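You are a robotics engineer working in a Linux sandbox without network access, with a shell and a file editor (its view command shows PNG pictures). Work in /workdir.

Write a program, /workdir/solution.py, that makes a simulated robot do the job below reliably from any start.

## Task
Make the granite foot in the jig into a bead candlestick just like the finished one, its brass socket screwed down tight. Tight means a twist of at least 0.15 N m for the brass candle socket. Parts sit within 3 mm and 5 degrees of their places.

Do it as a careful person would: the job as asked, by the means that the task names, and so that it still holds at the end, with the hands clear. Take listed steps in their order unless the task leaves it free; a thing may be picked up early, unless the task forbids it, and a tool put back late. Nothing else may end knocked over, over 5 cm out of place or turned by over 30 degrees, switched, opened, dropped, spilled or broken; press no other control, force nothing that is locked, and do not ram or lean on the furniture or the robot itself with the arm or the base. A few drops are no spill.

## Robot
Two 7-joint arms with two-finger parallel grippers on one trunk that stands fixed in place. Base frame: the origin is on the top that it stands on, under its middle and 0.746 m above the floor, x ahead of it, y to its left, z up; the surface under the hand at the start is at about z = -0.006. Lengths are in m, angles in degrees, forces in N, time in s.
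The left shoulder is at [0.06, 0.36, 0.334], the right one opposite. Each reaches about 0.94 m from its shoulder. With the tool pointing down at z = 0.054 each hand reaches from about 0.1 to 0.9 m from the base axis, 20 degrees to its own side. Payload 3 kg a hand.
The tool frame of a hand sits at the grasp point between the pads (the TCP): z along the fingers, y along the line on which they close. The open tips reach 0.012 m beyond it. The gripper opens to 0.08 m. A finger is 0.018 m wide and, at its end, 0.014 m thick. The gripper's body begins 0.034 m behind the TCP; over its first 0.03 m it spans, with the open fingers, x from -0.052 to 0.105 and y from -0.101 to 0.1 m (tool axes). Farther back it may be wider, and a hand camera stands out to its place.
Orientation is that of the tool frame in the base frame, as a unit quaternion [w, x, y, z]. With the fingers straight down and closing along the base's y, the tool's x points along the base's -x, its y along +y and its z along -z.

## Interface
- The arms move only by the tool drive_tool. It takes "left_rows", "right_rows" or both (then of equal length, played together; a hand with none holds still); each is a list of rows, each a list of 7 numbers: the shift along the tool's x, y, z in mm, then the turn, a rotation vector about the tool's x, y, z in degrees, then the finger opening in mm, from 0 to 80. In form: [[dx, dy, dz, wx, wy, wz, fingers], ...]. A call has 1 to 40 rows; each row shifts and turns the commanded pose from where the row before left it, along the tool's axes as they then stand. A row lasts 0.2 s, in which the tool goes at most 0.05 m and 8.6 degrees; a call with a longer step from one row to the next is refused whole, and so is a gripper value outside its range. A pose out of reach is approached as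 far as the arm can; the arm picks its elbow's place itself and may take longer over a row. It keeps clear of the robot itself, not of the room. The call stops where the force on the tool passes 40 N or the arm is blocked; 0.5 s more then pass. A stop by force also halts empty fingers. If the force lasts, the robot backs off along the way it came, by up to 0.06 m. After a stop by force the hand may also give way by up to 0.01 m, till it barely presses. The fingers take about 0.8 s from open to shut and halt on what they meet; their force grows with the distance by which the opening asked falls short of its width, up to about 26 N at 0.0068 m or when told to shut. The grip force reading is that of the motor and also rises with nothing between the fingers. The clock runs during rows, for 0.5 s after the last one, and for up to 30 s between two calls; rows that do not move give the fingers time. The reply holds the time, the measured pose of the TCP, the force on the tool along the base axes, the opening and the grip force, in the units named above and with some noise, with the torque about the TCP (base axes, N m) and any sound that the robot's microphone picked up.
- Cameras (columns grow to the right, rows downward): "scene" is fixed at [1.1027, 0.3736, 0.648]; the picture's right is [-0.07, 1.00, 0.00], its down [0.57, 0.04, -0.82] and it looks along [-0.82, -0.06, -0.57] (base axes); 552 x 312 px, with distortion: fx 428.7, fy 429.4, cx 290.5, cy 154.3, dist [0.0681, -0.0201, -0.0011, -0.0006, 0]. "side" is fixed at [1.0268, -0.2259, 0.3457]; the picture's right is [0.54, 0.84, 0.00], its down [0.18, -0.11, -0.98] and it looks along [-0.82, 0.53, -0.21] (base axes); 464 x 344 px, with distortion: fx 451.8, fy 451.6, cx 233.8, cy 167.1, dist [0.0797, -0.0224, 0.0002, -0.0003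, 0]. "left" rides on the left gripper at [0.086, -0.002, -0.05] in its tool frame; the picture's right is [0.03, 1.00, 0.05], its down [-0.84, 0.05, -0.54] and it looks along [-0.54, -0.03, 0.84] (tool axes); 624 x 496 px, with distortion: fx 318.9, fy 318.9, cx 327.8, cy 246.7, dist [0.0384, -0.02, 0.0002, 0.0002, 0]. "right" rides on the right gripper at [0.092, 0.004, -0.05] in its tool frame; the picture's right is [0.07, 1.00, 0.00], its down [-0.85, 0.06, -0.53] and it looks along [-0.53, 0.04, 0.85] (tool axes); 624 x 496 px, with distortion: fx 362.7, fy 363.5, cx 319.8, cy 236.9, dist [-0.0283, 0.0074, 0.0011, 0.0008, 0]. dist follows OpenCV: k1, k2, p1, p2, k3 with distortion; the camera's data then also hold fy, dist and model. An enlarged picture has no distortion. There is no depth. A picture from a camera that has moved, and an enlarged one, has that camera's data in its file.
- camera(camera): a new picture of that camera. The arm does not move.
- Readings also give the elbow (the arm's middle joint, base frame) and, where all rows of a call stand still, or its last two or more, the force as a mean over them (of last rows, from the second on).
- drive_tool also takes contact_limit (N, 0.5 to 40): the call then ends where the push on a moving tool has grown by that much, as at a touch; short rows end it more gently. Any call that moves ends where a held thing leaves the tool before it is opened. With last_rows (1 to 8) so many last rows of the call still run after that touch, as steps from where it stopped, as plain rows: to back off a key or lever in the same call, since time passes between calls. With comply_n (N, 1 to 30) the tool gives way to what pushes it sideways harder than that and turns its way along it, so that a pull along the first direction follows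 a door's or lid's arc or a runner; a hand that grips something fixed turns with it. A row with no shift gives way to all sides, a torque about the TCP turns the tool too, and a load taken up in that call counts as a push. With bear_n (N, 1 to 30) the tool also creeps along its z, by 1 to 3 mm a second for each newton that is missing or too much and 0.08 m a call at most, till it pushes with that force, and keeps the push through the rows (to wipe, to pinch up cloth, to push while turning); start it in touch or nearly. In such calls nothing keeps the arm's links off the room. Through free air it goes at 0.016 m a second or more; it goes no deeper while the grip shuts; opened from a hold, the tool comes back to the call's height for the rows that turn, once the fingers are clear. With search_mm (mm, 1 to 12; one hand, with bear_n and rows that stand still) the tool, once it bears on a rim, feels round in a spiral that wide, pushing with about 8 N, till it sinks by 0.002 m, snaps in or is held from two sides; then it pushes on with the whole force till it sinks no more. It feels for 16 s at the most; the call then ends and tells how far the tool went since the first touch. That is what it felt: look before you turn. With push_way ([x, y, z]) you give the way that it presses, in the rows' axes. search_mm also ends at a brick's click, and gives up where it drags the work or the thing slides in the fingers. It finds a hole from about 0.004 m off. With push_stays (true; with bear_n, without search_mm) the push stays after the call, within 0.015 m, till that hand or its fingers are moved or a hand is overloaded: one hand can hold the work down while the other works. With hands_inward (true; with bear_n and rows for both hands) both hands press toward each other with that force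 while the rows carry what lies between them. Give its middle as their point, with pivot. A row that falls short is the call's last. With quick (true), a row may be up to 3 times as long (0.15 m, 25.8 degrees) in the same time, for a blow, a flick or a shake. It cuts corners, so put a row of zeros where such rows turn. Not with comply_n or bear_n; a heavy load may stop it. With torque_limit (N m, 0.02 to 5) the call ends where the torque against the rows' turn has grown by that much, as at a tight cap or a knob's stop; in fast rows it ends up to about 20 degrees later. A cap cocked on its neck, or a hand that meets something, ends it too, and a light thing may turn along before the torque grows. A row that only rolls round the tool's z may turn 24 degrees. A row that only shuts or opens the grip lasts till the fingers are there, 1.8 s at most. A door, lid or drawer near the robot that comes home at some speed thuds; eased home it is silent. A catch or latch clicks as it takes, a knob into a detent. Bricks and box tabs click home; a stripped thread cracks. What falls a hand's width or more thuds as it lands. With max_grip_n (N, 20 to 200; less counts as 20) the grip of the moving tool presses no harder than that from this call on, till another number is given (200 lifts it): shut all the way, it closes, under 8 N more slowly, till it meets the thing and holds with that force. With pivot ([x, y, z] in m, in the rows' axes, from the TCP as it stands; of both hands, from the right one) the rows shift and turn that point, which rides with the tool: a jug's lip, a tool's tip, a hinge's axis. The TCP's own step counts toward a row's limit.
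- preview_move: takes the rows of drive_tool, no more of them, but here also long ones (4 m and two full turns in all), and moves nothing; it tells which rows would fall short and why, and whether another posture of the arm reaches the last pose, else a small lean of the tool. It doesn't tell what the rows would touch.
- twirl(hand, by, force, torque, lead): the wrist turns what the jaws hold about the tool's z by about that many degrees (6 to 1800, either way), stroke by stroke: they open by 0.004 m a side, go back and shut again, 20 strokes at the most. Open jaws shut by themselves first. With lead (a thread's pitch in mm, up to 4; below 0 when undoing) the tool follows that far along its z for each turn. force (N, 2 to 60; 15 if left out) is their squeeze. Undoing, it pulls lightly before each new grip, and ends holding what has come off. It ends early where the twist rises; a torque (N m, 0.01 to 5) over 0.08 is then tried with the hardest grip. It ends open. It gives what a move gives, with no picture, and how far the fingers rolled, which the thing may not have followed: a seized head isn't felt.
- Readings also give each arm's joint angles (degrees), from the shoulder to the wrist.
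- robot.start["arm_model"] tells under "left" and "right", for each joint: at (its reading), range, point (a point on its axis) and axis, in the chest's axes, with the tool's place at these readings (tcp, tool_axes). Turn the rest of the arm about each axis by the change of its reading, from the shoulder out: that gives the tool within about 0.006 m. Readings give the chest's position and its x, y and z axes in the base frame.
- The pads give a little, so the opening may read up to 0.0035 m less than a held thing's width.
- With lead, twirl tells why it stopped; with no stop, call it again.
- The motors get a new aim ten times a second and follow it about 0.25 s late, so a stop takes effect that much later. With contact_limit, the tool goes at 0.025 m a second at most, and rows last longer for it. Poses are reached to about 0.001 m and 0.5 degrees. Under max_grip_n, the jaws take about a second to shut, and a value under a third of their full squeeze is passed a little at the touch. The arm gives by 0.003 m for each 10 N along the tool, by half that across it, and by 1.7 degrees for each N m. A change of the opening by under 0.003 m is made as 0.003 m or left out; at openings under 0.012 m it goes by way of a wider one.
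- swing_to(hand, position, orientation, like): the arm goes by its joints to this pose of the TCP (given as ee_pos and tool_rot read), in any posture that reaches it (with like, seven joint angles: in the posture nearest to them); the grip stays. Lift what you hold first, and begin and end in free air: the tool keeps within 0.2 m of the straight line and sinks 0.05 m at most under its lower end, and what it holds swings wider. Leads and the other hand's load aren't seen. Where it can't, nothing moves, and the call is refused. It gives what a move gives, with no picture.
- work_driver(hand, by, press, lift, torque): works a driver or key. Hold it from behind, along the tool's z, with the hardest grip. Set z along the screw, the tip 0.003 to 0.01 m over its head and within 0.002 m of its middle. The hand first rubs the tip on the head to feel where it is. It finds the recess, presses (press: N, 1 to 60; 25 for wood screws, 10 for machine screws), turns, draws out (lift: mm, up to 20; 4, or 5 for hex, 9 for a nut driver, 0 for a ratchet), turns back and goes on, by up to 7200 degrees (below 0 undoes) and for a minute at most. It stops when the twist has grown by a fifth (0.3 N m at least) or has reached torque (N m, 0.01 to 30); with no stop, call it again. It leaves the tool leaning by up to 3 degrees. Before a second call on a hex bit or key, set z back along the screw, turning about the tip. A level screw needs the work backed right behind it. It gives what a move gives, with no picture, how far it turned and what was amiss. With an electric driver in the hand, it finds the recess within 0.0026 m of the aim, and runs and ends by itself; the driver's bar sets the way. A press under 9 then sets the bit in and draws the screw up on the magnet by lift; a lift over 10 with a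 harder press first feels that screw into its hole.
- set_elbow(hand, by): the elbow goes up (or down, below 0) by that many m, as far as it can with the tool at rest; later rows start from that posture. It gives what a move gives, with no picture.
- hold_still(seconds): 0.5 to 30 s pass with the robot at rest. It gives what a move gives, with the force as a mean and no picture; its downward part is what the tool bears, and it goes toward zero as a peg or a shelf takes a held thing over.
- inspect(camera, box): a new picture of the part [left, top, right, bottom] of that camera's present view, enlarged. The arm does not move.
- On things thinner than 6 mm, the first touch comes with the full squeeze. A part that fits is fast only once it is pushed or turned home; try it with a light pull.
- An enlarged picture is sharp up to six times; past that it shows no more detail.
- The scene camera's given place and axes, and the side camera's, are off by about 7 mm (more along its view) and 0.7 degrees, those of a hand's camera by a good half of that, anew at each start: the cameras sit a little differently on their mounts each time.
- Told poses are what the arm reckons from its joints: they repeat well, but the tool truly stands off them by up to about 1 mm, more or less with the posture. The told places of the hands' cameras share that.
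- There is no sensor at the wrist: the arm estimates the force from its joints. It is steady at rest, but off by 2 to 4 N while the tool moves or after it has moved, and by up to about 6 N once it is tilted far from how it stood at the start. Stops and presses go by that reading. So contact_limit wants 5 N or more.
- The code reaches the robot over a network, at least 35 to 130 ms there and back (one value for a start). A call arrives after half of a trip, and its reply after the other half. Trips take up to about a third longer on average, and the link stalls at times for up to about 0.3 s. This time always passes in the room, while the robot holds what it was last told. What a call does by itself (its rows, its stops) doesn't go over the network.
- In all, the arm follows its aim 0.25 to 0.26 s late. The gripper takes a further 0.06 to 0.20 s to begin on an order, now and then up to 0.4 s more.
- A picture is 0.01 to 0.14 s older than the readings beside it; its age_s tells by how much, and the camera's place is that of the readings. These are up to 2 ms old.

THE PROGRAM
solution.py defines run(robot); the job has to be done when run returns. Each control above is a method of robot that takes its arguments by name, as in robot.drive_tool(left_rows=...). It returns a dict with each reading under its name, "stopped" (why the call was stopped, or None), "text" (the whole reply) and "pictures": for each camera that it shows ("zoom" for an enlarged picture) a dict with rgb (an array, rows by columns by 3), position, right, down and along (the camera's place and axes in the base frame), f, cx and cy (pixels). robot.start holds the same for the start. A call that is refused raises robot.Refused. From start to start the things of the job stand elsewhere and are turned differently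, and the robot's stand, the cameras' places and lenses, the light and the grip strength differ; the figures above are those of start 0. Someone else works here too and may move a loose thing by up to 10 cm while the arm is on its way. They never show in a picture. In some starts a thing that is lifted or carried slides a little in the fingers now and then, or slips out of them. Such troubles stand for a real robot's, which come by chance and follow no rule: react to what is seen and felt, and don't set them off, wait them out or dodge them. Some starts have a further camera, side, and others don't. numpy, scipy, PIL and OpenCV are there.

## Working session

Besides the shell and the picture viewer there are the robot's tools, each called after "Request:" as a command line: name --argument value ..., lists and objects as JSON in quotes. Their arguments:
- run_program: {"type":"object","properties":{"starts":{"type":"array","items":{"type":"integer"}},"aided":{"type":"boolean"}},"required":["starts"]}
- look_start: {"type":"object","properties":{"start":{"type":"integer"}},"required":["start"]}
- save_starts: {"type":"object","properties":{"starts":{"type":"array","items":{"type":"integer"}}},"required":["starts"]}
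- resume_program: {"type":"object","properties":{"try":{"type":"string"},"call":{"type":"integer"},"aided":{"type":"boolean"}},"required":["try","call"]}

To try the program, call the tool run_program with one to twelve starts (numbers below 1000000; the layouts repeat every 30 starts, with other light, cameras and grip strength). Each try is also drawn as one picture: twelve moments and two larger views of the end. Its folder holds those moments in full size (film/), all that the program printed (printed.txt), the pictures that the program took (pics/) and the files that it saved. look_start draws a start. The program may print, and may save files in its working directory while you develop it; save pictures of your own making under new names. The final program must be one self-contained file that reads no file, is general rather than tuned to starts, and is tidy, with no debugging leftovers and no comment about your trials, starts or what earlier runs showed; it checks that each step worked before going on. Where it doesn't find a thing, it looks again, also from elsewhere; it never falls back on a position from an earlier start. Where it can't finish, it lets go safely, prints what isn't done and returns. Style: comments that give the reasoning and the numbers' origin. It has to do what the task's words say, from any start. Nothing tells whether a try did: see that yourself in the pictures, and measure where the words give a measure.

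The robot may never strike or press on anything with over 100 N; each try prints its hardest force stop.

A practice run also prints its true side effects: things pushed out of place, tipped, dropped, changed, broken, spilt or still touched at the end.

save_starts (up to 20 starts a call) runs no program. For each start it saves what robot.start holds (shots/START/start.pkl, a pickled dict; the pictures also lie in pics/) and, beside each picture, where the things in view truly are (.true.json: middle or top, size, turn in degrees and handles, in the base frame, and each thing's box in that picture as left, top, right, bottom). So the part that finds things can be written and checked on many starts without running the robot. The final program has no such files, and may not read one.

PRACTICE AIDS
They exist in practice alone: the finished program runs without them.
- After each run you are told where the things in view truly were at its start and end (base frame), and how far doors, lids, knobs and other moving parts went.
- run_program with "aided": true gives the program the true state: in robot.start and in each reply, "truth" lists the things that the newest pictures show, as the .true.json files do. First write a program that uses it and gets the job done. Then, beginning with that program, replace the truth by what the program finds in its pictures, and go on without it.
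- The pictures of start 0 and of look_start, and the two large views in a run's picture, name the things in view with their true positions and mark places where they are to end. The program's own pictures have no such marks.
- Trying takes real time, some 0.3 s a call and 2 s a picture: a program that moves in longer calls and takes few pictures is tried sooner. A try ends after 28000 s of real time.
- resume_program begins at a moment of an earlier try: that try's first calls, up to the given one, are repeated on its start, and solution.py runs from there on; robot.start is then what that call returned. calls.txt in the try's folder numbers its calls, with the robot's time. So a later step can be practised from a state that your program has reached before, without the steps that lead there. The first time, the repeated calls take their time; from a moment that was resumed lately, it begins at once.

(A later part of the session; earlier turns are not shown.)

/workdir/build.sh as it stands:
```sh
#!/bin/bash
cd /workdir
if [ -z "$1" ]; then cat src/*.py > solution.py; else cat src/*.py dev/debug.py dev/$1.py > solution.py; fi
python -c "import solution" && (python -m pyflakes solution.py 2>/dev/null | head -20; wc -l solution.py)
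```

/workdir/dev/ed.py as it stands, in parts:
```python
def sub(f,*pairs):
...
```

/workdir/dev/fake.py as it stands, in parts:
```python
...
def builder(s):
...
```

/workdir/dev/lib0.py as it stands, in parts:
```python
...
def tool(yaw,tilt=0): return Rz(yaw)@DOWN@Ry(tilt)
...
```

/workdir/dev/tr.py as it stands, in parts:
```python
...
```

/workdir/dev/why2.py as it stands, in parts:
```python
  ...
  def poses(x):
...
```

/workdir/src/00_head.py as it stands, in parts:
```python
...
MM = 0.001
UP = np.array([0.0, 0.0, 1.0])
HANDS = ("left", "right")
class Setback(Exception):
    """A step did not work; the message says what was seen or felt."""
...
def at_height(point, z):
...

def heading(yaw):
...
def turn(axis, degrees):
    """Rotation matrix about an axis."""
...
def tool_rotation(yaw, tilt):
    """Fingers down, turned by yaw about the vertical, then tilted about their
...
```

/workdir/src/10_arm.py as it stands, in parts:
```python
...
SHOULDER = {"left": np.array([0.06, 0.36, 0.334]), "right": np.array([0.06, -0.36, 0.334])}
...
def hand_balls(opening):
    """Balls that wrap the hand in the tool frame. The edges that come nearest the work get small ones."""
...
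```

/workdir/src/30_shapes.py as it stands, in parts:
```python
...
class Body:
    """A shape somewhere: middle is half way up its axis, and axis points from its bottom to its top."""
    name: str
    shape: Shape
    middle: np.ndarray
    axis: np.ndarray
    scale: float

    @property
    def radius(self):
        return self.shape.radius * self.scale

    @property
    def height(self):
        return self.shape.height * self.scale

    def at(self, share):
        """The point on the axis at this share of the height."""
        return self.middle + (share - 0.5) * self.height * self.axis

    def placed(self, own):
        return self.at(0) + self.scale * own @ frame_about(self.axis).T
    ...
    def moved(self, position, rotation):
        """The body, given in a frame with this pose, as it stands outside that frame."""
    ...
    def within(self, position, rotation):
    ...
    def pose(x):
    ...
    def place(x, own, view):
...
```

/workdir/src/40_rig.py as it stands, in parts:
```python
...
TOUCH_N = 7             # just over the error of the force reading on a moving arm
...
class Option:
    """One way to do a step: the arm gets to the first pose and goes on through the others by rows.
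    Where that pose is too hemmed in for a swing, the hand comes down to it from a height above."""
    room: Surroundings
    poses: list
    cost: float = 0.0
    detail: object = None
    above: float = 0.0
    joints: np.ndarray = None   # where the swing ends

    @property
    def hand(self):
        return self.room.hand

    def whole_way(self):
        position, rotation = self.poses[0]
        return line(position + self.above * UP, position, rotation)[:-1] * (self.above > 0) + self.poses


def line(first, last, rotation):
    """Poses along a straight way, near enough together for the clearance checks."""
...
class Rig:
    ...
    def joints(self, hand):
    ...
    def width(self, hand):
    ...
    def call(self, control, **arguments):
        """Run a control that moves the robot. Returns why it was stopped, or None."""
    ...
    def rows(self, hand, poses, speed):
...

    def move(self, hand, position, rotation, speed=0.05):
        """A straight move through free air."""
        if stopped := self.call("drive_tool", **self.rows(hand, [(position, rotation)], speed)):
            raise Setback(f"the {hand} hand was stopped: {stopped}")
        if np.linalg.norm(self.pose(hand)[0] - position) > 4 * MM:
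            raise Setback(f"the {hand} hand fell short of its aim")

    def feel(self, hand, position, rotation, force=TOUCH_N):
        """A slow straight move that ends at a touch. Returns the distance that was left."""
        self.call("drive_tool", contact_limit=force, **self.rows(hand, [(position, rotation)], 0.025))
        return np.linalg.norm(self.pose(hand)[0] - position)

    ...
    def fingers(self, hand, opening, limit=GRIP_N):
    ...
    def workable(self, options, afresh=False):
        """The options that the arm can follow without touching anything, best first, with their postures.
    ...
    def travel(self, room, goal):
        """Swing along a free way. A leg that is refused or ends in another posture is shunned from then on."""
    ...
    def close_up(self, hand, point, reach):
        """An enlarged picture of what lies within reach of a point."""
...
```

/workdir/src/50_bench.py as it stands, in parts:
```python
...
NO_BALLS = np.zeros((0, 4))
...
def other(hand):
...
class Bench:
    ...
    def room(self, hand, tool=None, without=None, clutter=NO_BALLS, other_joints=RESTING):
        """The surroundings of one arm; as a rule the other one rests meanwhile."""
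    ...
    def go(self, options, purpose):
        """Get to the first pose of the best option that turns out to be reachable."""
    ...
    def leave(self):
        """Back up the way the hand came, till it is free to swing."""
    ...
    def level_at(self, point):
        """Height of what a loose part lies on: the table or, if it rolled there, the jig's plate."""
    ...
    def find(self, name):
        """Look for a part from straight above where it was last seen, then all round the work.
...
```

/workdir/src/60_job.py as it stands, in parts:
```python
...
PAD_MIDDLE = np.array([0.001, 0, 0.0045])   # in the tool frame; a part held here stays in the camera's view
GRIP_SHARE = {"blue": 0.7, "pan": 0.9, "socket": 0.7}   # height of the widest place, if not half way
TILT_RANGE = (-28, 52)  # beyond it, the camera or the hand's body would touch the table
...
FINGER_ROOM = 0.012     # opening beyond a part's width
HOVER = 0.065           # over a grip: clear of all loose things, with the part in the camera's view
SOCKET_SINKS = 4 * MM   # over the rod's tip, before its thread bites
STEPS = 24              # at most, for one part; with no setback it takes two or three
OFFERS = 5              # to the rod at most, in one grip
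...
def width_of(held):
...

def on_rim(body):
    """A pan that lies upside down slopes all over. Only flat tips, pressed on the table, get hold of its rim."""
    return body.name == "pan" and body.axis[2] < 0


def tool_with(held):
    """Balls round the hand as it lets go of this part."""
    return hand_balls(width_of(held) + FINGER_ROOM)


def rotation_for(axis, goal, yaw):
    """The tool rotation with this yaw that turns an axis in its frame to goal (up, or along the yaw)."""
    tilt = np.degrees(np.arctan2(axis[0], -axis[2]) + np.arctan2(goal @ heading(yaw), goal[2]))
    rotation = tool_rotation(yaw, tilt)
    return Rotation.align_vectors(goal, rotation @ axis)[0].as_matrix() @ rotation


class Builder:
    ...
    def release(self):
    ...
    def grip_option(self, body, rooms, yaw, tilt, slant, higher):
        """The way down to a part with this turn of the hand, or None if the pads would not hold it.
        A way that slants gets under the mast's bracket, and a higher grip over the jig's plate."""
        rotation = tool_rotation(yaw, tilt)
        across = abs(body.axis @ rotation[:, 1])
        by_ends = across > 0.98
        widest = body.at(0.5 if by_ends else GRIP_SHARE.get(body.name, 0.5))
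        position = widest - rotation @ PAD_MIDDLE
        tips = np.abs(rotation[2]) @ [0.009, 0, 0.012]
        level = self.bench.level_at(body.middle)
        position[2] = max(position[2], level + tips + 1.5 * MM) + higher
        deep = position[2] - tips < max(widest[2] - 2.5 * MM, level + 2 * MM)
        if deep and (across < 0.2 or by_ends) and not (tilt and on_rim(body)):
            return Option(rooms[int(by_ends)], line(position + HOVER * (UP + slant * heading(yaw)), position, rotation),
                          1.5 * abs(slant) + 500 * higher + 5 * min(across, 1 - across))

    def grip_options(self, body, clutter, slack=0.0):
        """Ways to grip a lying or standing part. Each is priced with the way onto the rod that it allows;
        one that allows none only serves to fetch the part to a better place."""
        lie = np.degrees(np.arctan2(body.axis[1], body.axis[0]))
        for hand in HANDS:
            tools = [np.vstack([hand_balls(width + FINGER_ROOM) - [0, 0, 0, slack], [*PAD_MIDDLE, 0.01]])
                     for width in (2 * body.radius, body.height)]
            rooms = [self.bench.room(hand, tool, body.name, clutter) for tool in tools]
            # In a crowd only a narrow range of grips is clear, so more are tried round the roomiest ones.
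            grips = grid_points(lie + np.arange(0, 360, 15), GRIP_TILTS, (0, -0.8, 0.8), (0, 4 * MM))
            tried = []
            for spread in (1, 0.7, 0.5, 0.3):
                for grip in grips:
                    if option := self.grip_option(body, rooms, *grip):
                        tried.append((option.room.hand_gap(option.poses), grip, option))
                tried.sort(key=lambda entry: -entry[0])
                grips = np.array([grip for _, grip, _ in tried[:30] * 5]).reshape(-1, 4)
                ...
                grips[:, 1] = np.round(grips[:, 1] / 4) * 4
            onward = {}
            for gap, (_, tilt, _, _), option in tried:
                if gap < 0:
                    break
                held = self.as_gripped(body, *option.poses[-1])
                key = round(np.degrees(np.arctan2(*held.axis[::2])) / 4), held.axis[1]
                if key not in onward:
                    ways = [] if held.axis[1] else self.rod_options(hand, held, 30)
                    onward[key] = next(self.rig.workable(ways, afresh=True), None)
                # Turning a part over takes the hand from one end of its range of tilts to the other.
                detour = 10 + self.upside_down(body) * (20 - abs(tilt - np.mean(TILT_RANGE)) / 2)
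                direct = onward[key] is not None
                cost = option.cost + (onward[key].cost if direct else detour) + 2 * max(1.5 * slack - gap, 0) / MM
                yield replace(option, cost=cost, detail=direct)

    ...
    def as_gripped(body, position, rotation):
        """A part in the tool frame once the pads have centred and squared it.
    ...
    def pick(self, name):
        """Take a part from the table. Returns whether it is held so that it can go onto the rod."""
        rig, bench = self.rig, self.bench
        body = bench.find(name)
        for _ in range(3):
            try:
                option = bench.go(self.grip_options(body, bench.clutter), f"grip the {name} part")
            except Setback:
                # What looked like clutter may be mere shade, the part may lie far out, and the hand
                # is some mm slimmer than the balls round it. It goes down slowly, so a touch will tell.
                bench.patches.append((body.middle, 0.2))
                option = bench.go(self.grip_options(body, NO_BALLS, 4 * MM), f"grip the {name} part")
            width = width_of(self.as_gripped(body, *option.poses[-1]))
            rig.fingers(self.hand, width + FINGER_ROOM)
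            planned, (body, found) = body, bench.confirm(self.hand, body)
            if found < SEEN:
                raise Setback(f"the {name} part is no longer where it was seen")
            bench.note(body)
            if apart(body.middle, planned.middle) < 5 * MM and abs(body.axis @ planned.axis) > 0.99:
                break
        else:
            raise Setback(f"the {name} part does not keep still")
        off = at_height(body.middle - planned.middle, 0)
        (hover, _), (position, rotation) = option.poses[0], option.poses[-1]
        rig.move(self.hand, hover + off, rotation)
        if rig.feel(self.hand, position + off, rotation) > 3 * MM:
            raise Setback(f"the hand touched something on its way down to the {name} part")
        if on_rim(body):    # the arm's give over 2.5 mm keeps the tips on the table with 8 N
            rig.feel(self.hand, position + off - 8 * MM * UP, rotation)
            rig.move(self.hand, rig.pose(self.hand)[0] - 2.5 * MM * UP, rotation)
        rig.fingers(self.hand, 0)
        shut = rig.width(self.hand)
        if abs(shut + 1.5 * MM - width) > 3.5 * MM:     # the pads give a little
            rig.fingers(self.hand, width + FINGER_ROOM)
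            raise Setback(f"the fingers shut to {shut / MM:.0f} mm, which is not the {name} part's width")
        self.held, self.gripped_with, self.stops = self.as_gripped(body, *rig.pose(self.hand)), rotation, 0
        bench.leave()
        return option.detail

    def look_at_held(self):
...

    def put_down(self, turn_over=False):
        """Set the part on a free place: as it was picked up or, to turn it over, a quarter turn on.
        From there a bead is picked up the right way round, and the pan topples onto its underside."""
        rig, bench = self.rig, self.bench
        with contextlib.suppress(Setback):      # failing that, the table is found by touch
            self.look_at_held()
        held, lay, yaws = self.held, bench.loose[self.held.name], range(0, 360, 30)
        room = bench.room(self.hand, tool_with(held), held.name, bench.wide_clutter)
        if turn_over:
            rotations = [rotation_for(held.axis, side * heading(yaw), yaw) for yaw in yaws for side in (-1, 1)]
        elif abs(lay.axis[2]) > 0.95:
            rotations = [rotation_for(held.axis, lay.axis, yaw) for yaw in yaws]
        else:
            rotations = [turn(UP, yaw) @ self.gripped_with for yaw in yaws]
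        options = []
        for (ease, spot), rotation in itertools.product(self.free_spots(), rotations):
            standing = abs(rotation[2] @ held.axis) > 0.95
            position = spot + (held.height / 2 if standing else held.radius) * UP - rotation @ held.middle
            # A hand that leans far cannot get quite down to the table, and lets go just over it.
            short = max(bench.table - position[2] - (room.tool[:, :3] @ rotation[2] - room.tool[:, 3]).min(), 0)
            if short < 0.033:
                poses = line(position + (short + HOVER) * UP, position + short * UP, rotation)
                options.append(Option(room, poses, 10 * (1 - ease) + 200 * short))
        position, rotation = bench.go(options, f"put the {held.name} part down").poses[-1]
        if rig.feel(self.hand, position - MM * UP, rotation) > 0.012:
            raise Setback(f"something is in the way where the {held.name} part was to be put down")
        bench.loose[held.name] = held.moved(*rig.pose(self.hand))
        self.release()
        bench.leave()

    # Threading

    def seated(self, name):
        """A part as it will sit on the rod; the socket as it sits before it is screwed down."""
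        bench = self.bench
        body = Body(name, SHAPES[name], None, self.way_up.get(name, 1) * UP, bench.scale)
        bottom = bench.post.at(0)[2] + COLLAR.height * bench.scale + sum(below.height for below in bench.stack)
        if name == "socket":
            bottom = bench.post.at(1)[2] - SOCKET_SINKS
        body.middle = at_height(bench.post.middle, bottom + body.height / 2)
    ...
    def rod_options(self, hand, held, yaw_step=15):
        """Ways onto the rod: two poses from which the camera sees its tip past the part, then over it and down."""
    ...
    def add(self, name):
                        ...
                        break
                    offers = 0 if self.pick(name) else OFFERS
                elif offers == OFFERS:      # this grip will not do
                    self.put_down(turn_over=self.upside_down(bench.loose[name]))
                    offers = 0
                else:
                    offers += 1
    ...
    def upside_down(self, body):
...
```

```bash
cd /workdir/dev; cat > e.py <<'EOF'
from ed import *
sub('60',
'''                # Turning a part over takes the hand from one end of its range of tilts to the other.
                detour = 10 + self.upside_down(body) * (20 - abs(tilt - np.mean(TILT_RANGE)) / 2)
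''','',
'if direct else detour)','if direct else 10)',
'''                    ways = [] if held.axis[1] else self.rod_options(hand, held, 30)
''','''                    if self.upside_down(body):
                        ways = [] if tilt else self.meeting_options(hand)
                    else:
                        ways = [] if held.axis[1] else self.rod_options(hand, held, 30)
''',
'''        """Ways to grip a lying or standing part. Each is priced with the way onto the rod that it allows;
        one that allows none only serves to fetch the part to a better place."""''',
'''        """Ways to grip a lying or standing part. Each is priced with the way on that it allows, to the rod
        or to the other hand; one that allows none only serves to fetch the part to a better place."""''',
'so that it can go onto the rod."""','so that it can go on."""',
'''    def put_down(self, turn_over=False):
        """Set the part on a free place: as it was picked up or, to turn it over, a quarter turn on.
        From there a bead is picked up the right way round, and the pan topples onto its underside."""''',
'''    def put_down(self):
        """Set the part on a free place, the same way up as it was picked up."""''',
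'''        if turn_over:
            rotations = [rotation_for(held.axis, side * heading(yaw), yaw) for yaw in yaws for side in (-1, 1)]
        elif abs(lay''','''        if abs(lay''',
'''                    self.put_down(turn_over=self.upside_down(bench.loose[name]))
                    offers = 0
''','''                    self.put_down()
                    offers = 0
                elif self.upside_down(bench.loose[name]):
                    self.hand_over()
''',
'if short < 0.033:','if short < 0.01:',
'''    # Threading
''','''    # Turning over

    def meeting_options(self, hand):
        """Ways to reach across to the other hand. The one closes level and the other upright, so the fingers mesh."""
        side = np.sign(SHOULDER[hand][1])
        rotations = [tool_rotation(90 * side, 90) @ turn(UP, 45 * side + roll) for roll in (-45, 135)]
        return [Option(self.bench.room(hand), line(MEETING - 0.1 * turned[:, 2], MEETING, turned)) for turned in rotations]

    def hand_over(self):
        """Turn a part over by passing it to the other hand."""
        rig, bench, giver, taker = self.rig, self.bench, self.hand, other(self.hand)
        gives = bench.go(self.meeting_options(giver), "hand the part over")
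        takes = next(rig.workable(self.meeting_options(taker)))
        bench.travel(taker, takes.joints)
        rig.fingers(taker, width_of(self.held) + FINGER_ROOM)
        rig.move(giver, *gives.poses[-1])
        body, rotation = self.held.moved(*rig.pose(giver)), takes.poses[0][1]
        try:
            if rig.feel(taker, body.at(GRIP_SHARE[body.name]) - rotation @ PAD_MIDDLE, rotation) > 3 * MM:
                raise Setback(f"the other hand did not get to the {body.name} part")
            self.shut_on(taker, body)
            rig.fingers(giver, rig.width(giver) + FINGER_ROOM)
            bench.hand, bench.loose[body.name].axis = taker, -bench.loose[body.name].axis
        finally:
            bench.way_out = []
            for option in (gives, takes):
                rig.move(option.hand, *option.poses[0])

    # Threading
''',
'''        rig.fingers(self.hand, 0)
        shut = rig.width(self.hand)
        if abs(shut + 1.5 * MM - width) > 3.5 * MM:     # the pads give a little
            rig.fingers(self.hand, width + FINGER_ROOM)
            raise Setback(f"the fingers shut to {shut / MM:.0f} mm, which is not the {name} part's width")
        self.held, self.gripped_with, self.stops = self.as_gripped(body, *rig.pose(self.hand)), rotation, 0
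        bench.leave()
        return option.detail
''','''        self.shut_on(self.hand, body)
        bench.leave()
        return option.detail

    def shut_on(self, hand, body):
        self.rig.fingers(hand, 0)
        position, rotation = self.rig.pose(hand)
        shut, held = self.rig.width(hand), self.as_gripped(body, position, rotation)
        if abs(shut + 2 * MM - width_of(held)) > 3.5 * MM:      # the pads give a little
            self.rig.fingers(hand, width_of(held) + FINGER_ROOM)
            raise Setback(f"the fingers shut to {shut / MM:.0f} mm, which is not the {body.name} part's width")
        self.held, self.gripped_with, self.stops = held, rotation, 0
''',
'''            width = width_of(self.as_gripped(body, *option.poses[-1]))
            rig.fingers(self.hand, width + FINGER_ROOM)
''','''            rig.fingers(self.hand, width_of(self.as_gripped(body, *option.poses[-1])) + FINGER_ROOM)
''',
'SOCKET_SINKS =','MEETING = np.array([0.42, 0, 0.47])     # where both hands get to at ease, clear over everything\nSOCKET_SINKS =',
"the arm's give over 2.5 mm keeps the tips on the table with 8 N","the arm's give over 2 mm keeps the tips on the table with 7 N",
'- 2.5 * MM * UP, rotation)','- 2 * MM * UP, rotation)')
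EOF
PYTHONPATH=. python e.py; cd ..;  ./build.sh; cd dev; cat > t.py <<'EOF'
from fake import *
B=builder(1)
for h in HANDS:
    for o in B.rig.workable(B.meeting_options(h),afresh=True): print(h,o.cost,o.joints.round(),o.above,o.poses[0][1].round().tolist())
EOF
python t.py; grep -h "fingers<pick" ../runs/034_*/trace.txt | grep "g 2\|g 19" | wc -l
```

```text
2177 solution.py
32Traceback (most recent call last):
  File "/workdir/dev/t.py", line 4, in <module>
    for o in B.rig.workable(B.meeting_options(h),afresh=True): print(h,o.cost,o.joints.round(),o.above,o.poses[0][1].round().tolist())
             ^^^^^
AttributeError: 'tuple' object has no attribute 'rig'
```

```bash
cd /workdir/dev; cat fake.py | head -40; sed -i 's/^B=builder(1)/B=builder(1)[0]/' t.py; python t.py
```

```text
from common import *
import time
src()
np.set_printoptions(suppress=True,linewidth=200)
def layout(s):
    T={kind(n):t for n,t in truth(s).items() if any(w in n for w in ('clay bead','drip pan','candle','granite foot','sample sign'))}
    try: T={**json.load(open('/workdir/dev/extra.json')).get(str(s),{}),**T}
    except FileNotFoundError: pass
    return T
def builder(s):
    T=layout(s); st=load(s)
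    if 'foot' not in T: return None,T
    class R:
        start=st
        def camera(self,camera): return st
    B=Builder(R()); b=B.bench; f=T['foot']; b.scale=sc=f['size'][2]/0.1573
    for h in HANDS: st[h+'_joint angles']=RESTING.copy()
    b.table=f['foot_top_z'][0]-PLATE_HEIGHT*sc
    b.post=Body('post',POST,at_height(f['centre'],f['foot_top_z'][1]-POST.height*sc/2),UP,sc); b.jig_yaw=f['yaw']
    S=T.get('sample',dict(centre=[2,2,0],foot_top_z=[0,.18])); b.sample=Body('sample',CROWN,at_height(S['centre'],S['foot_top_z'][1]-0.02),UP,1)
    b.middle,b.patches=b.post.middle,[(b.post.middle,WORK_RADIUS)]
    for n in SHAPES:
        if n in T: b.loose[n]=Body(n,SHAPES[n],np.array(T[n]['centre']),UP if n!='socket' else -heading(T[n]['yaw']),sc)
    b.ever_taken=[at_height(x.middle,b.table) for x in b.loose.values()]
    return B,T
def tilt(o): R=o.poses[-1][1]; return round(np.degrees(np.arctan2(R[2,0],-R[2,2])))
if __name__=='__main__':
  for s in eval(sys.argv[1]):
    B,T=builder(s)
    if not B: print(s,'no foot'); continue
    out=[];t0=time.time()
    for n in 'teal cream red yellow blue pan socket'.split():
        o=next(B.rig.workable(B.grip_options(B.bench.loose[n],NO_BALLS),afresh=True),None)
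        out.append(n[:3]+(':NONE' if o is None else ':%s%d%s %.1f'%(o.hand[0],tilt(o),('' if o.detail else 'FETCH')+'/'*int(apart(o.poses[0][0],o.poses[-1][0])>.01)+'^'*int(o.above>0),o.cost)+(str(o.joints.round().astype(int)).replace('  ',' ') if o and (abs(o.joints[2])>50 or abs(o.joints[4])>90 or joint_room(o.joints)<10) else '')))
        B.bench.stack.append(B.seated(n)); B.bench.loose.pop(n)
    print(s,*out,'%.0fs'%(time.time()-t0),flush=True)
left 0.6907483493488684 [  -0.  -29.    9.  151.   98.   86. -122.] 0 [[-0.0, 1.0, -0.0], [0.0, -0.0, -1.0], [-1.0, -0.0, -0.0]]
left 0.690748349400229 [ -0. -29.   9. 151.  98.  86.  58.] 0 [[-0.0, -1.0, -0.0], [-0.0, 0.0, -1.0], [1.0, 0.0, -0.0]]
right 0.690748349374548 [ -0. -29.   9. 151.  98.  86. -32.] 0 [[-1.0, 0.0, -0.0], [-0.0, 0.0, 1.0], [0.0, 1.0, -0.0]]
right 1.4621886824269923 [  93.  -77.  -62.  156.   36.   17. -185.] 0 [[1.0, 0.0, -0.0], [0.0, -0.0, 1.0], [0.0, -1.0, -0.0]]
```

```bash
cd /workdir; ./build.sh res
```

```text
2282 solution.py
```

Request:
resume_program --try "034_start91" --call 282 --aided true

```text
start 91: the program ran to its end; ended at 555 s after 119 calls; force stops 1, the hardest at 40 N; side effects: none; picture: runs/040_start91/film.png
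truly, at the start (base frame, m): teal clay bead middle [0.391, 0.459, 0.007], turned -63.0 degrees; cream clay bead middle [0.493, 0.277, 0.004], turned 41.0 degrees; red clay bead middle [0.372, 0.29, 0.008], turned 174.0 degrees; yellow clay bead middle [0.342, 0.749, 0.005], turned -111.0 degrees; blue clay bead middle [0.299, 0.208, 0.005], turned 7.0 degrees; enamel drip pan middle [0.426, 0.592, 0.0], turned -23.0 degrees; brass candle socket middle [0.197, 0.288, 0.008], turned -73.0 degrees; finished candlestick middle [0.585, 0.478, 0.081], turned -68.0 degrees; sample sign middle [0.515, 0.658, 0.014], turned -128.0 degrees; letter o block middle [0.403, -0.139, 0.016], turned -78.0 degrees; granite foot middle [0.268, 0.405, 0.078], turned -92.0 degrees; letter s block middle [0.362, -0.23, 0.017], turned -97.0 degrees
truly, at the end (base frame, m): teal clay bead middle [0.27, 0.405, 0.04], turned -89.0 degrees; cream clay bead middle [0.269, 0.405, 0.062], turned 27.0 degrees; red clay bead middle [0.269, 0.404, 0.086], turned 180.0 degrees; yellow clay bead middle [0.269, 0.404, 0.11], turned -71.0 degrees; blue clay bead middle [0.269, 0.404, 0.132], turned 48.0 degrees; enamel drip pan middle [0.269, 0.404, 0.147], turned 108.0 degrees; brass candle socket middle [0.197, 0.288, 0.008], turned -73.0 degrees
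The pan part slipped out of the fingers.
The pan part slipped out of the fingers.
The pan part slipped out of the fingers.
real 140 cpu 34 554/55
```

```bash
cd /workdir/dev; python tr.py 040_start91 2>/dev/null | grep -v "colour\|scan\|clutter\|look down\|green\|purple\|socket\|fit_rest\|no posture" | cut -c1-200 | head -40
```

```text
432/15 went grip the pan part left cost 1.3 tilt 0 True [-30. 11. 2. 154. -1. 15. 34.] gap 32.9 
434/15 fingers<pick at [421.6 549.6 73.1] w 64.7 g 0.0 F [1.0, 0.8, -0.3] 
438/16 feel<pick at [420.2 548.9 8.3] w 64.7 g 0.0 F [0.5, -0.1, 1.0] 
439/16 feel<pick at [420.1 549. 6.7] w 64.7 g 0.0 F [2.7, 0.0, 1.0] stopped in row 2 (left hand): the force on the tool changed by as much 
442/16 fingers<shut_on at [420.9 549.2 7.2] w 50.5 g 21.5 F [2.5, 1.2, 7.0] 
444/16 fingers<add at [420.1 548.7 21.9] w 40.0 g 0.1 F [0.8, -0.3, -0.8] 
455/21 went grip the pan part left cost 1.3 tilt 0 True [-29. 11. 2. 154. -1. 15. -2.] gap 44.8 
456/21 fingers<pick at [421.4 548.8 72.9] w 65.0 g 0.1 F [1.0, -0.1, -1.7] 
460/22 feel<pick at [420.6 548.2 7.6] w 65.0 g 0.1 F [1.3, -0.6, -0.3] 
461/22 feel<pick at [419.7 548.7 6.6] w 65.0 g 0.2 F [-0.2, 0.0, 3.0] stopped in row 2 (left hand): the force on the tool passed its limit a 
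464/22 fingers<shut_on at [420.9 548.9 7.6] w 50.5 g 21.8 F [1.0, 1.4, 6.7] 
466/22 fingers<add at [419.9 549. 21.4] w 40.0 g 0.1 F [0.2, 0.0, -0.4] 
476/28 went grip the pan part left cost 1.3 tilt 0 True [-31. 11. 3. 154. -2. 15. -35.] gap 24.7 
477/28 fingers<pick at [422. 548.5 73.3] w 65.0 g 0.0 F [0.5, 1.1, -1.7] 
482/29 feel<pick at [420.9 549. 8.1] w 65.0 g 0.1 F [0.4, 0.1, -0.7] 
483/29 feel<pick at [421.1 548.7 6.7] w 65.0 g 0.1 F [-1.0, -0.8, -0.2] stopped in row 2 (left hand): the force on the tool changed by as much 
485/29 fingers<shut_on at [421.5 548.9 6.6] w 51.0 g 20.9 F [-0.4, 0.3, 4.5] 
492/29 fingers<add at [464. 292.1 238.3] w 40.0 g 0.0 F [1.5, -1.0, 0.2] 
523/50 went grip the pan part left cost 1.2 tilt 48 True [56. 16. -6. 146. 56. 58. 19.] gap 20.9 
524/50 fingers<pick at [213.4 26.6 75.8] w 65.0 g 0.2 F [1.4, -1.8, 0.3] 
529/51 feel<pick at [212.8 27.6 10.7] w 65.0 g 0.0 F [0.2, -2.9, 0.5] 
530/51 fingers<shut_on at [212.8 27.5 10.7] w 51.9 g 21.7 F [0.3, -2.7, 0.4] 
535/51 went put the pan part on the rod left cost 1.0 tilt 48 0 [1. -2. -9. 144. -7. 86. -5.] gap 19.8 
537/53 put_on_rod [51, 52] found 0.71 thread at [268.7 404.6 148.9] axis [0. 0. 1.] s 0.983 err [-0.3 -0.4 -0.4]
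537/54 locate_held [53] found 0.85 pan at [328. 372.8 187.7] axis [0.01 -0.02 1.] s 0.952 err [-1. -0.2 0.7]
544/54 feel<put_on_rod at [273.2 404.2 158.4] w 51.3 g 20.9 F [1.2, -1.5, 0.4] stopped in row 4 (left hand): the force on the tool changed by as much 
545/54 fingers<release at [273.2 404.2 158.4] w 63.5 g 0.2 F [1.1, -1.6, 0.7] 
549/55 on_seat [54] found 0.85 pan at [269.6 404.1 149.1] axis [0. 0. 1.] s 0.951 err [0.6 0.1 2.1]
549/55 == added pan
```

```bash
cd /workdir/dev; cp -r ../src /tmp/src_handover; cat > exp_pan.py <<'EOF'
rig=B.rig; hand='left'
def truth():
    rig.close_up(hand,P,0.05); t=NOWTR['pan']; return np.array(t['centre'])
body=b.find('pan'); P=body.middle
rooms=[b.room(hand,hand_balls(0.065),'pan')]
opts=[]
for yaw in range(0,360,15):
    o=B.grip_option(body,rooms,yaw,0,0,0); p,R=o.poses[-1]
    opts.append(replace(o,detail=yaw,poses=o.poses+[(p+0.03*UP,tool_rotation(yaw,t)) for t in (0,15,30,45,52)]))
o=b.go(opts,'x'); yaw=o.detail
for bear,gn in [(7,20),(12,20),(18,20),(25,20)]*4:
    R=tool_rotation(yaw,0)
    rig.move(hand,at_height(rig.pose(hand)[0],0.07),R)
    rig.fingers(hand,0.065); P=truth()
    body=replace(body,middle=P); o=B.grip_option(body,rooms,yaw,0,0,0)
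    rig.move(hand,*o.poses[0]); rig.feel(hand,*o.poses[-1])
    p0=rig.pose(hand)[0]
    out=[]
    try:
        t0=rig.reading['t']
        rig.opening[hand]=0
        s=rig.call('drive_tool',bear_n=bear,max_grip_n=gn,left_rows=[[0]*6+[65]]*4+[[0]*7]*2); out.append(('w',round(rig.width(hand)*1e3,1),'Fz',rig.reading['left_wrist_force'][2],'z',round((rig.pose(hand)[0][2])*1e3,1),'dt',round(rig.reading['t']-t0,1),(s or '')[:60]))
        t0=rig.reading['t']
        rig.move(hand,p0+0.03*UP,R); out.append((round(rig.reading['t']-t0,1),round(rig.width(hand)*1e3,1),round(truth()[2]*1e3,1)))
        rig.move(hand,p0+0.03*UP,tool_rotation(yaw,52)); out.append((round(rig.reading['t']-t0,1),round(rig.width(hand)*1e3,1),round(truth()[2]*1e3,1),NOWTR['pan']['size']))
        rig.move(hand,p0+0.03*UP,R)
        rig.move(hand,p0+0.001*UP,R)
    except Slipped: out.append('slipped %.1f'%(rig.reading['t']-t0))
    except Setback as e: out.append(str(e)[:80])
    print(bear,gn,*[' '.join(map(str,x)) if isinstance(x,tuple) else x for x in out],sep=' | ')
    rig.fingers(hand,0.065)
EOF
echo "dict(run='034_start91',stack='teal cream red yellow blue'.split(),do=open('/workdir/dev/exp_pan.py').read())" > resume.cfg
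```

```text
(no output)
```

Request:
resume_program --try "034_start91" --call 282 --aided true

```text
start 91: the program ran to its end; ended at 556 s after 114 calls; force stops 12, the hardest at 88 N; side effects: none; picture: runs/041_start91/film.png
truly, at the start (base frame, m): teal clay bead middle [0.391, 0.459, 0.007], turned -63.0 degrees; cream clay bead middle [0.493, 0.277, 0.004], turned 41.0 degrees; red clay bead middle [0.372, 0.29, 0.008], turned 174.0 degrees; yellow clay bead middle [0.342, 0.749, 0.005], turned -111.0 degrees; blue clay bead middle [0.299, 0.208, 0.005], turned 7.0 degrees; enamel drip pan middle [0.426, 0.592, 0.0], turned -23.0 degrees; brass candle socket middle [0.197, 0.288, 0.008], turned -73.0 degrees; finished candlestick middle [0.585, 0.478, 0.081], turned -68.0 degrees; sample sign middle [0.515, 0.658, 0.014], turned -128.0 degrees; letter o block middle [0.403, -0.139, 0.016], turned -78.0 degrees; granite foot middle [0.268, 0.405, 0.078], turned -92.0 degrees; letter s block middle [0.362, -0.23, 0.017], turned -97.0 degrees
truly, at the end (base frame, m): teal clay bead middle [0.269, 0.405, 0.04], turned -89.0 degrees; cream clay bead middle [0.269, 0.405, 0.062], turned 27.0 degrees; red clay bead middle [0.269, 0.404, 0.086], turned -180.0 degrees; yellow clay bead middle [0.269, 0.404, 0.11], turned -71.0 degrees; blue clay bead middle [0.269, 0.404, 0.132], turned 49.0 degrees; enamel drip pan middle [0.436, 0.542, 0.0], turned 14.0 degrees; brass candle socket middle [0.197, 0.288, 0.008], turned -73.0 degrees
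7 | 20 | w 64.7 Fz -0.7 z 6.6 dt 1.0 stopped in row 3 (left hand): the force on the tool passed i | 1.5 0.0 0.0 | 3.5 0.0 0.0 [0.054, 0.054, 0.011] | the left hand was stopped: stopped in row 3 (left hand): the force on the tool p
12 | 20 | w 65.0 Fz 0.1 z 6.8 dt 0.9 stopped in row 2 (left hand): the force on the tool passed i | 1.9 0.0 0.0 | 3.9 0.0 0.0 [0.054, 0.054, 0.011] | the left hand was stopped: stopped in row 3 (left hand): the force on the tool p
18 | 20 | w 52.2 Fz 17.1 z 6.6 dt 2.2  | slipped 1.2
25 | 20 | w 65.0 Fz -0.6 z 6.8 dt 0.9 stopped in row 2 (left hand): the force on the tool passed i | 1.3 0.0 0.0 | 3.3 0.0 0.0 [0.054, 0.054, 0.011] | the left hand was stopped: stopped in row 3 (left hand): the force on the tool p
7 | 20 | w 65.0 Fz 0.5 z 6.6 dt 1.2 stopped in row 4 (left hand): the force on the tool passed i | 1.3 0.0 0.0 | 3.5 0.0 0.0 [0.054, 0.054, 0.011] | the left hand was stopped: stopped in row 3 (left hand): the force on the tool p
12 | 20 | w 51.0 Fz 10.8 z 6.5 dt 2.4  | slipped 0.9
18 | 20 | w 64.7 Fz -0.6 z 6.5 dt 0.9 stopped in row 2 (left hand): the force on the tool passed i | 1.3 0.0 0.0 | 3.3 0.0 0.0 [0.054, 0.054, 0.011] | the left hand was stopped: stopped in row 3 (left hand): the force on the tool p
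25 | 20 | w 58.6 Fz -0.3 z 6.4 dt 1.7 stopped in row 5 (left hand): the force on the tool passed i | the left hand was stopped: stopped in row 3 (left hand): the force on the tool p
Traceback (most recent call last):
  File "solution.py", line 2280, in _run
    try: exec(cfg['do'],{**globals(),**locals()})
         ~~~~^^^^^^^^^^^^^^^^^^^^^^^^^^^^^^^^^^^^
  File "<string>", line 13, in <module>
  File "solution.py", line 1131, in move
    raise Setback(f"the {hand} hand fell short of its aim")
<run_path>.Setback: the left hand fell short of its aim
real 100 cpu 8 555/33
```

```bash
cd /workdir/dev; cp /tmp/src_before_tip/*.py ../src/; cat > e.py <<'EOF'
from ed import *
sub('40',
'''    detail: object = None
    above''','''    detail: object = None
    then: tuple = ()            # poses for what follows the step
    above''',
'''return line(position + self.above * UP, position, rotation)[:-1] * (self.above > 0) + self.poses''',
'''down = line(position + self.above * UP, position, rotation)[:-1] if self.above else []
        return [*down, *self.poses, *self.then]''',
'rotation, force=TOUCH_N):','rotation, speed=0.025):','contact_limit=force, **self.rows(hand, [(position, rotation)], 0.025))','contact_limit=TOUCH_N, **self.rows(hand, [(position, rotation)], speed))')
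sub('60','''    def grip_options(self, body, clutter, slack=0.0):''','''    def tipping_options(self, body, room):
        """Ways to grip a part that stands on its head, to lean it over just above the table, and to get clear."""
        room = replace(room, table=room.table - 0.03)   # the wrist has to come lower than in a swing
        for yaw, (tilt, way) in itertools.product(range(0, 360, 15), [(0, 1), *zip(TILT_RANGE, (1, -1))]):
            if option := self.grip_option(body, [room], yaw, tilt, 0, 0):
                position, rotation = option.poses[-1]
                held, poses = body.within(position, rotation), []
                for angle in np.linspace(0, TOPPLES, 4):
                    rotation = tool_rotation(yaw, tilt + way * angle)
                    depths = depth_below(rotation, room.tool), -held.moved(0, rotation).lowest
                    poses.append((at_height(position, self.bench.level_at(position) + max(depths) + 3 * MM), rotation))
                poses += line(poses[-1][0], poses[-1][0] + HOVER * UP, rotation)[-1:]
                yield replace(option, then=poses, cost=100 * (max(depths) - depths[1]))

    def grip_options(self, body, clutter, slack=0.0):''',
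'''            # In a crowd only a narrow''','''            if self.upside_down(body):
                yield from self.tipping_options(body, rooms[0])
            # In a crowd only a narrow''',
'''                # Turning a part over takes the hand from one end of its range of tilts to the other.
                detour = 10 + self.upside_down(body) * (20 - abs(tilt - np.mean(TILT_RANGE)) / 2)
''','',
'if direct else detour)','if direct else 12)',
'''        """Take a part from the table. Returns whether it is held so that it can go onto the rod."""''',
'''        """Take a part from the table, or else tip it over. Returns whether it first has to go to a better place."""''',
'''        if name == "pan" and self.upside_down(body):    # its rim is on the table, so the tips have to go right down
            rig.feel(self.hand, position + off - 8 * MM * UP, rotation)
            rig.move(self.hand, rig.pose(self.hand)[0] + 0.5 * MM * UP, rotation)
''','''        if on_rim(body):    # the arm's give over 1.5 mm keeps the tips on the table with 5 N
            rig.feel(self.hand, position + off - 6 * MM * UP, rotation, speed=0.005)
            rig.move(self.hand, rig.pose(self.hand)[0] - 1.5 * MM * UP, rotation, speed=0.005)
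''',
'''        bench.leave()
        return option.detail
''','''        if option.then:
            bench.way_out = [option.then[-1][0]]
            for pose in option.then[:-1]:
                rig.move(self.hand, *pose)
            self.release()
        bench.leave()
        return option.detail
''',
'''    def put_down(self, turn_over=False):
        """Set the part on a free place: as it was picked up or, to turn it over, a quarter turn on.
        From there a bead is picked up the right way round, and the pan topples onto its underside."""''',
'''    def put_down(self):
        """Set the part on a free place, the same way up as it was picked up."""''',
'''        if turn_over:
            rotations = [rotation_for(held.axis, side * heading(yaw), yaw) for yaw in yaws for side in (-1, 1)]
        elif abs(lay''','''        if abs(lay''',
'''            standing = abs(rotation[2] @ held.axis) > 0.95
            position = spot + (held.height / 2 if standing else held.radius) * UP - rotation @ held.middle
            # A hand that leans far cannot get quite down to the table, and lets go just over it.
            short = max(bench.table - position[2] - (room.tool[:, :3] @ rotation[2] - room.tool[:, 3]).min(), 0)
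            if short < 0.03:
''','''            turned = held.moved(0, rotation)
            position = spot - at_height(turned.middle, turned.lowest)
            # If the part has slid, the hand may be first at the table; then it lets go just over it.
            short = max(depth_below(rotation, room.tool) + turned.lowest, 0)
            if short < 0.02:
''',
'''                    offers = 0 if self.pick(name) else OFFERS
''','''                    offers = OFFERS if self.pick(name) else 0
''',
'detail=direct)','detail=not direct)',
'self.put_down(turn_over=self.upside_down(bench.loose[name]))','self.put_down()',
'''def tool_with(held):''','''def on_rim(body):
    """A pan that lies upside down slopes all over. Only flat tips, right on the table, can get hold of its rim."""
    return body.name == "pan" and body.axis[2] < 0


def depth_below(rotation, balls):
    """How far balls given in the tool frame reach below the TCP."""
    return (balls[:, 3] - balls[:, :3] @ rotation[2]).max()


def tool_with(held):''',
'''        if (across < 0.2 or by_ends) and position[2] - tips < max(widest[2] - 2.5 * MM, level + 2 * MM):
''','''        deep = position[2] - tips < max(widest[2] - 2.5 * MM, level + 2 * MM)
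        if deep and (across < 0.2 or by_ends) and not (tilt and on_rim(body)):
''',
'SOCKET_SINKS =','TOPPLES = 84            # leant this far, a bead or the socket falls on its side, and the pan (from 77 on) right over\nSOCKET_SINKS =',
'''that turns an axis in its frame to goal (up, or along the yaw)."""''','''that turns an axis in its frame to goal."""''')
sub('30','''    def at(self, share):''','''    @property
    def lowest(self):
        """Height of the lowest point."""
        return self.at(0)[2] + self.scale * (self.shape.profile @ [-np.hypot(*self.axis[:2]), self.axis[2]]).min()

    def at(self, share):''')
EOF
PYTHONPATH=. python e.py; cd ..; ./build.sh; cd dev; cat > t.py <<'EOF'
from fake import *
for s in range(30):
    B,T=builder(s)
    if not B: continue
    for n in 'teal cream red yellow blue'.split(): B.bench.stack.append(B.seated(n)); B.bench.loose.pop(n)
    out=[]
    for n in ('pan','socket'):
        body=B.bench.loose[n]; body.axis=-UP; body.middle[2]=B.bench.table+body.height/2
        t0=time.time();o=next(B.rig.workable(B.grip_options(body,NO_BALLS),afresh=True),None)
        out+=[n,o and (o.hand,tilt(o),bool(o.then),round(o.cost,1)),round(time.time()-t0)]
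    print(s,*out,flush=True)
EOF
python t.py | sed 's/np.float64//g'
```

```text
2174 solution.py
0 pan ('left', 0, False, (12.1)) 2 socket ('left', 44, False, (13.5)) 7
1 pan ('left', 0, False, (12.0)) 2 socket ('right', -12, False, (12.1)) 7
2 pan ('right', 0, False, (12.0)) 2 socket ('left', 24, False, (12.1)) 7
3 pan ('right', 0, False, (12.0)) 2 socket ('left', 0, False, (12.0)) 7
4 pan ('right', 0, False, (15.0)) 2 socket ('right', 48, False, (12.1)) 6
5 pan ('right', 0, False, (12.0)) 2 socket ('left', -12, False, (12.0)) 9
6 pan None 1 socket ('right', 0, False, (12.0)) 9
7 pan ('right', 0, False, (12.0)) 2 socket ('left', 40, False, (12.0)) 7
8 pan ('right', 0, False, (12.0)) 2 socket ('left', 24, False, (12.1)) 7
9 pan ('left', 0, False, (12.0)) 1 socket ('left', -12, False, (12.0)) 11
10 pan ('right', 0, False, (12.0)) 2 socket ('left', 0, False, (12.1)) 7
11 pan ('right', 0, False, (12.0)) 2 socket ('right', -12, False, (12.1)) 7
13 pan ('left', 0, False, (13.8)) 2 socket ('left', -12, False, (12.0)) 7
14 pan ('right', 0, False, (12.0)) 1 socket ('right', 24, False, (12.0)) 8
15 pan ('left', 0, False, (12.9)) 2 socket ('right', 0, False, (12.0)) 9
16 pan ('right', 0, False, (12.0)) 2 socket ('right', 0, False, (12.0)) 9
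17 pan ('left', 0, False, (12.9)) 2 socket ('left', 40, False, (12.0)) 8
18 pan ('left', 0, False, (16.7)) 3 socket ('left', 48, False, (12.0)) 6
19 pan ('right', 0, False, (13.1)) 2 socket ('right', 48, False, (12.5)) 8
20 pan ('right', 0, False, (12.2)) 2 socket ('left', -12, False, (12.0)) 9
21 pan ('left', 0, False, (12.0)) 2 socket ('left', -12, False, (12.1)) 7
22 pan ('right', 0, False, (14.5)) 3 socket ('left', -12, False, (12.5)) 7
23 pan ('left', 0, False, (12.0)) 2 socket ('right', -12, False, (12.0)) 8
24 pan ('left', 0, False, (12.0)) 1 socket ('left', 12, False, (12.0)) 8
25 pan ('left', 0, False, (12.0)) 2 socket ('left', 0, False, (12.0)) 7
26 pan ('right', 0, False, (13.3)) 2 socket ('left', 12, False, (12.0)) 9
27 pan ('right', 0, False, (12.1)) 2 socket ('left', 0, False, (12.0)) 8
28 pan ('right', 0, False, (12.0)) 2 socket ('left', 0, False, (12.0)) 11
29 pan ('left', 0, False, (12.0)) 2 socket ('left', 12, False, (12.0)) 8
```

```bash
cd /workdir; sed -n 55,97p src/10_arm.py
```

```text
        across = 0.0825 * np.cos(q4) + 0.316 * np.sin(q4) - 0.0825
        along = 0.316 * np.cos(q4) - 0.0825 * np.sin(q4) + 0.384
        a, b = dot(wrist, x6), dot(wrist, y6)
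        # ... and the forearm and the shoulder each have two ways to fit that triangle.
        for bend, flip in itertools.product((1, -1), repeat=2):
            q6 = (np.arctan2(a, b) + bend * np.arccos(along / np.hypot(a, b)) + 0.5) % (2 * np.pi) - 0.5
            z5, x5 = x6 * np.sin(q6) + y6 * np.cos(q6), x6 * np.cos(q6) - y6 * np.sin(q6)
            x4 = (wrist - along * z5) / across
            q5 = np.arctan2(-dot(x5, np.cross(x4, z5)), dot(x5, x4))
            x3, z3 = x4 * np.cos(q4) - z5 * np.sin(q4), x4 * np.sin(q4) + z5 * np.cos(q4)
            q1, q2 = np.arctan2(flip * z3[:, 1:2], flip * z3[:, :1]), flip * np.arccos(z3[:, 2:])
            z2 = np.hstack([-np.sin(q1), np.cos(q1), 0 * q1])
            q3 = np.arctan2(dot(x3, z2), dot(x3, np.cross(z2, z3)))
            found.append(np.hstack([q1, q2, q3, q4, q5, q6, q7]))
        joints = (np.degrees(np.concatenate(found)) - JOINT_ZERO) * JOINT_SIGN[hand]
        return joints[joint_room(joints) > 3]


def jacobians(frames):
    """Tool motion per joint motion; a radian counts like a quarter of a metre."""
    axes, origins = frames[..., :3, 2], frames[..., :3, 3]
    return np.concatenate([np.cross(axes, origins[:, -1:] - origins), 0.25 * axes], 2).transpose(0, 2, 1)


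def follow(hand, joints, poses):
    """Postures (start, pose, joint) when rows lead each start through the poses, and which starts
    get through. Rows move the joints as little as they can, so the same is done here."""
    joints, track = np.atleast_2d(joints), []
    through = np.ones(len(joints), bool)
    for position, rotation in poses:
        before = joints
        for _ in range(3):
            frames = link_frames(hand, joints)
            twist = Rotation.from_matrix(rotation @ frames[:, 6, :3, :3].transpose(0, 2, 1)).as_rotvec()
            miss = np.hstack([position - frames[:, 6, :3, 3], 0.25 * twist])[..., None]
            slopes = jacobians(frames)
            back = slopes.transpose(0, 2, 1)
            change = back @ np.linalg.solve(slopes @ back + 1e-5 * np.eye(6), miss)
            joints = joints + JOINT_SIGN[hand] * np.degrees(change[..., 0])
        through &= (np.abs(miss).max((1, 2)) < MM) & (np.abs(joints - before).max(1) < 30) & (joint_room(joints) > 2)
        track.append(joints)
    return np.stack(track, 1), through
```

```bash
cd /workdir/dev; cat > e.py <<'EOF'
from ed import *
sub('40','''    def move(self, hand, position, rotation, speed=0.05):
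        """A straight move through free air."""
        if stopped := self.call("drive_tool", **self.rows(hand, [(position, rotation)], speed)):''',
'''    def move(self, hand, position, rotation, speed=0.05, via=()):
        """A move through free air, straight or by way of other poses."""
        if stopped := self.call("drive_tool", **self.rows(hand, [*via, (position, rotation)], speed)):''')
sub('60','np.linspace(0, TOPPLES, 4)','np.linspace(0, TOPPLES, 9)','''            for pose in option.then[:-1]:
                rig.move(self.hand, *pose)
''','''            rig.move(self.hand, *option.then[-2], via=option.then[:-2])
''','''                poses += line(poses[-1][0], poses[-1][0] + HOVER * UP, rotation)[-1:]
''','''                poses.append((poses[-1][0] + HOVER * UP, rotation))
''')
EOF
PYTHONPATH=. python e.py; cd ..; ./build.sh; cd dev; python t.py | sed 's/np.float64//g' | tr -d "(),'" | paste - -
```

```text
2173 solution.py
0 pan left 0 True 3.3 1 socket left 44 False 13.5 7	1 pan left 0 True 3.0 1 socket right -12 False 12.1 7
2 pan left 0 True 2.5 1 socket left 0 True 8.6 6	3 pan right 0 True 2.4 1 socket left 0 True 4.4 6
4 pan right 0 False 15.0 2 socket right 48 False 12.1 6	5 pan right 0 True 2.4 2 socket right -28 True 2.5 7
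6 pan None 1 socket right 52 True 2.1 7	7 pan right 0 True 2.7 1 socket left 40 False 12.0 7
8 pan right 0 True 2.9 1 socket left 24 False 12.1 7	9 pan left 0 False 12.0 1 socket right 52 True 0.6 7
10 pan right 0 True 2.3 2 socket left 0 False 12.1 7	11 pan right 0 True 2.8 1 socket right -12 False 12.1 7
13 pan left 0 False 13.8 2 socket left 0 True 5.1 6	14 pan right 0 True 4.0 1 socket right -28 True 1.3 6
15 pan left 0 True 3.2 1 socket left 0 True 5.9 8	16 pan left 0 True 4.1 2 socket left 52 True 3.0 7
17 pan left 0 True 3.1 1 socket left 0 True 7.5 6	18 pan left 0 False 16.7 3 socket left 48 False 12.0 6
19 pan right 0 True 3.7 1 socket right 48 False 12.5 8	20 pan right 0 True 9.7 1 socket right 52 True 1.5 7
21 pan left 0 True 2.9 1 socket left -12 False 12.1 7	22 pan right 0 True 4.9 1 socket left -12 False 12.5 6
23 pan left 0 True 2.5 1 socket right 0 True 5.8 6	24 pan right 0 True 3.2 1 socket right 0 True 5.9 6
25 pan left 0 True 2.7 1 socket left 0 False 12.0 6	26 pan right 0 False 13.3 2 socket left -28 True 2.8 6
27 pan right 0 True 3.3 1 socket left 52 True 5.0 7	28 pan right 0 True 2.9 1 socket right 52 True 0.6 8
29 pan left 0 True 2.8 1 socket left 0 True 5.3 7	
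```

```bash
cd /workdir; echo "dict(run='034_start91',stack='teal cream red yellow blue'.split(),do=\"B.add('pan')\")" > dev/resume.cfg; ./build.sh res
```

```text
2278 solution.py
```

Request:
resume_program --try "034_start91" --call 282 --aided true

```text
start 91: the program ran to its end; ended at 587 s after 125 calls; force stops 1, the hardest at 40 N; side effects: none; picture: runs/042_start91/film.png
truly, at the start (base frame, m): teal clay bead middle [0.391, 0.459, 0.007], turned -63.0 degrees; cream clay bead middle [0.493, 0.277, 0.004], turned 41.0 degrees; red clay bead middle [0.372, 0.29, 0.008], turned 174.0 degrees; yellow clay bead middle [0.342, 0.749, 0.005], turned -111.0 degrees; blue clay bead middle [0.299, 0.208, 0.005], turned 7.0 degrees; enamel drip pan middle [0.426, 0.592, 0.0], turned -23.0 degrees; brass candle socket middle [0.197, 0.288, 0.008], turned -73.0 degrees; finished candlestick middle [0.585, 0.478, 0.081], turned -68.0 degrees; sample sign middle [0.515, 0.658, 0.014], turned -128.0 degrees; letter o block middle [0.403, -0.139, 0.016], turned -78.0 degrees; granite foot middle [0.268, 0.405, 0.078], turned -92.0 degrees; letter s block middle [0.362, -0.23, 0.017], turned -97.0 degrees
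truly, at the end (base frame, m): teal clay bead middle [0.27, 0.405, 0.04], turned -89.0 degrees; cream clay bead middle [0.269, 0.405, 0.062], turned 27.0 degrees; red clay bead middle [0.269, 0.404, 0.086], turned -180.0 degrees; yellow clay bead middle [0.269, 0.404, 0.11], turned -71.0 degrees; blue clay bead middle [0.269, 0.404, 0.132], turned 49.0 degrees; enamel drip pan middle [0.27, 0.405, 0.147], turned 45.0 degrees; brass candle socket middle [0.197, 0.288, 0.008], turned -73.0 degrees
Setback: the fingers shut to 58 mm, which is not the pan part's width.
The pan part slipped out of the fingers.
Setback: the left hand fell short of its aim.
The pan part slipped out of the fingers.
real 166 cpu 30 587/46
```

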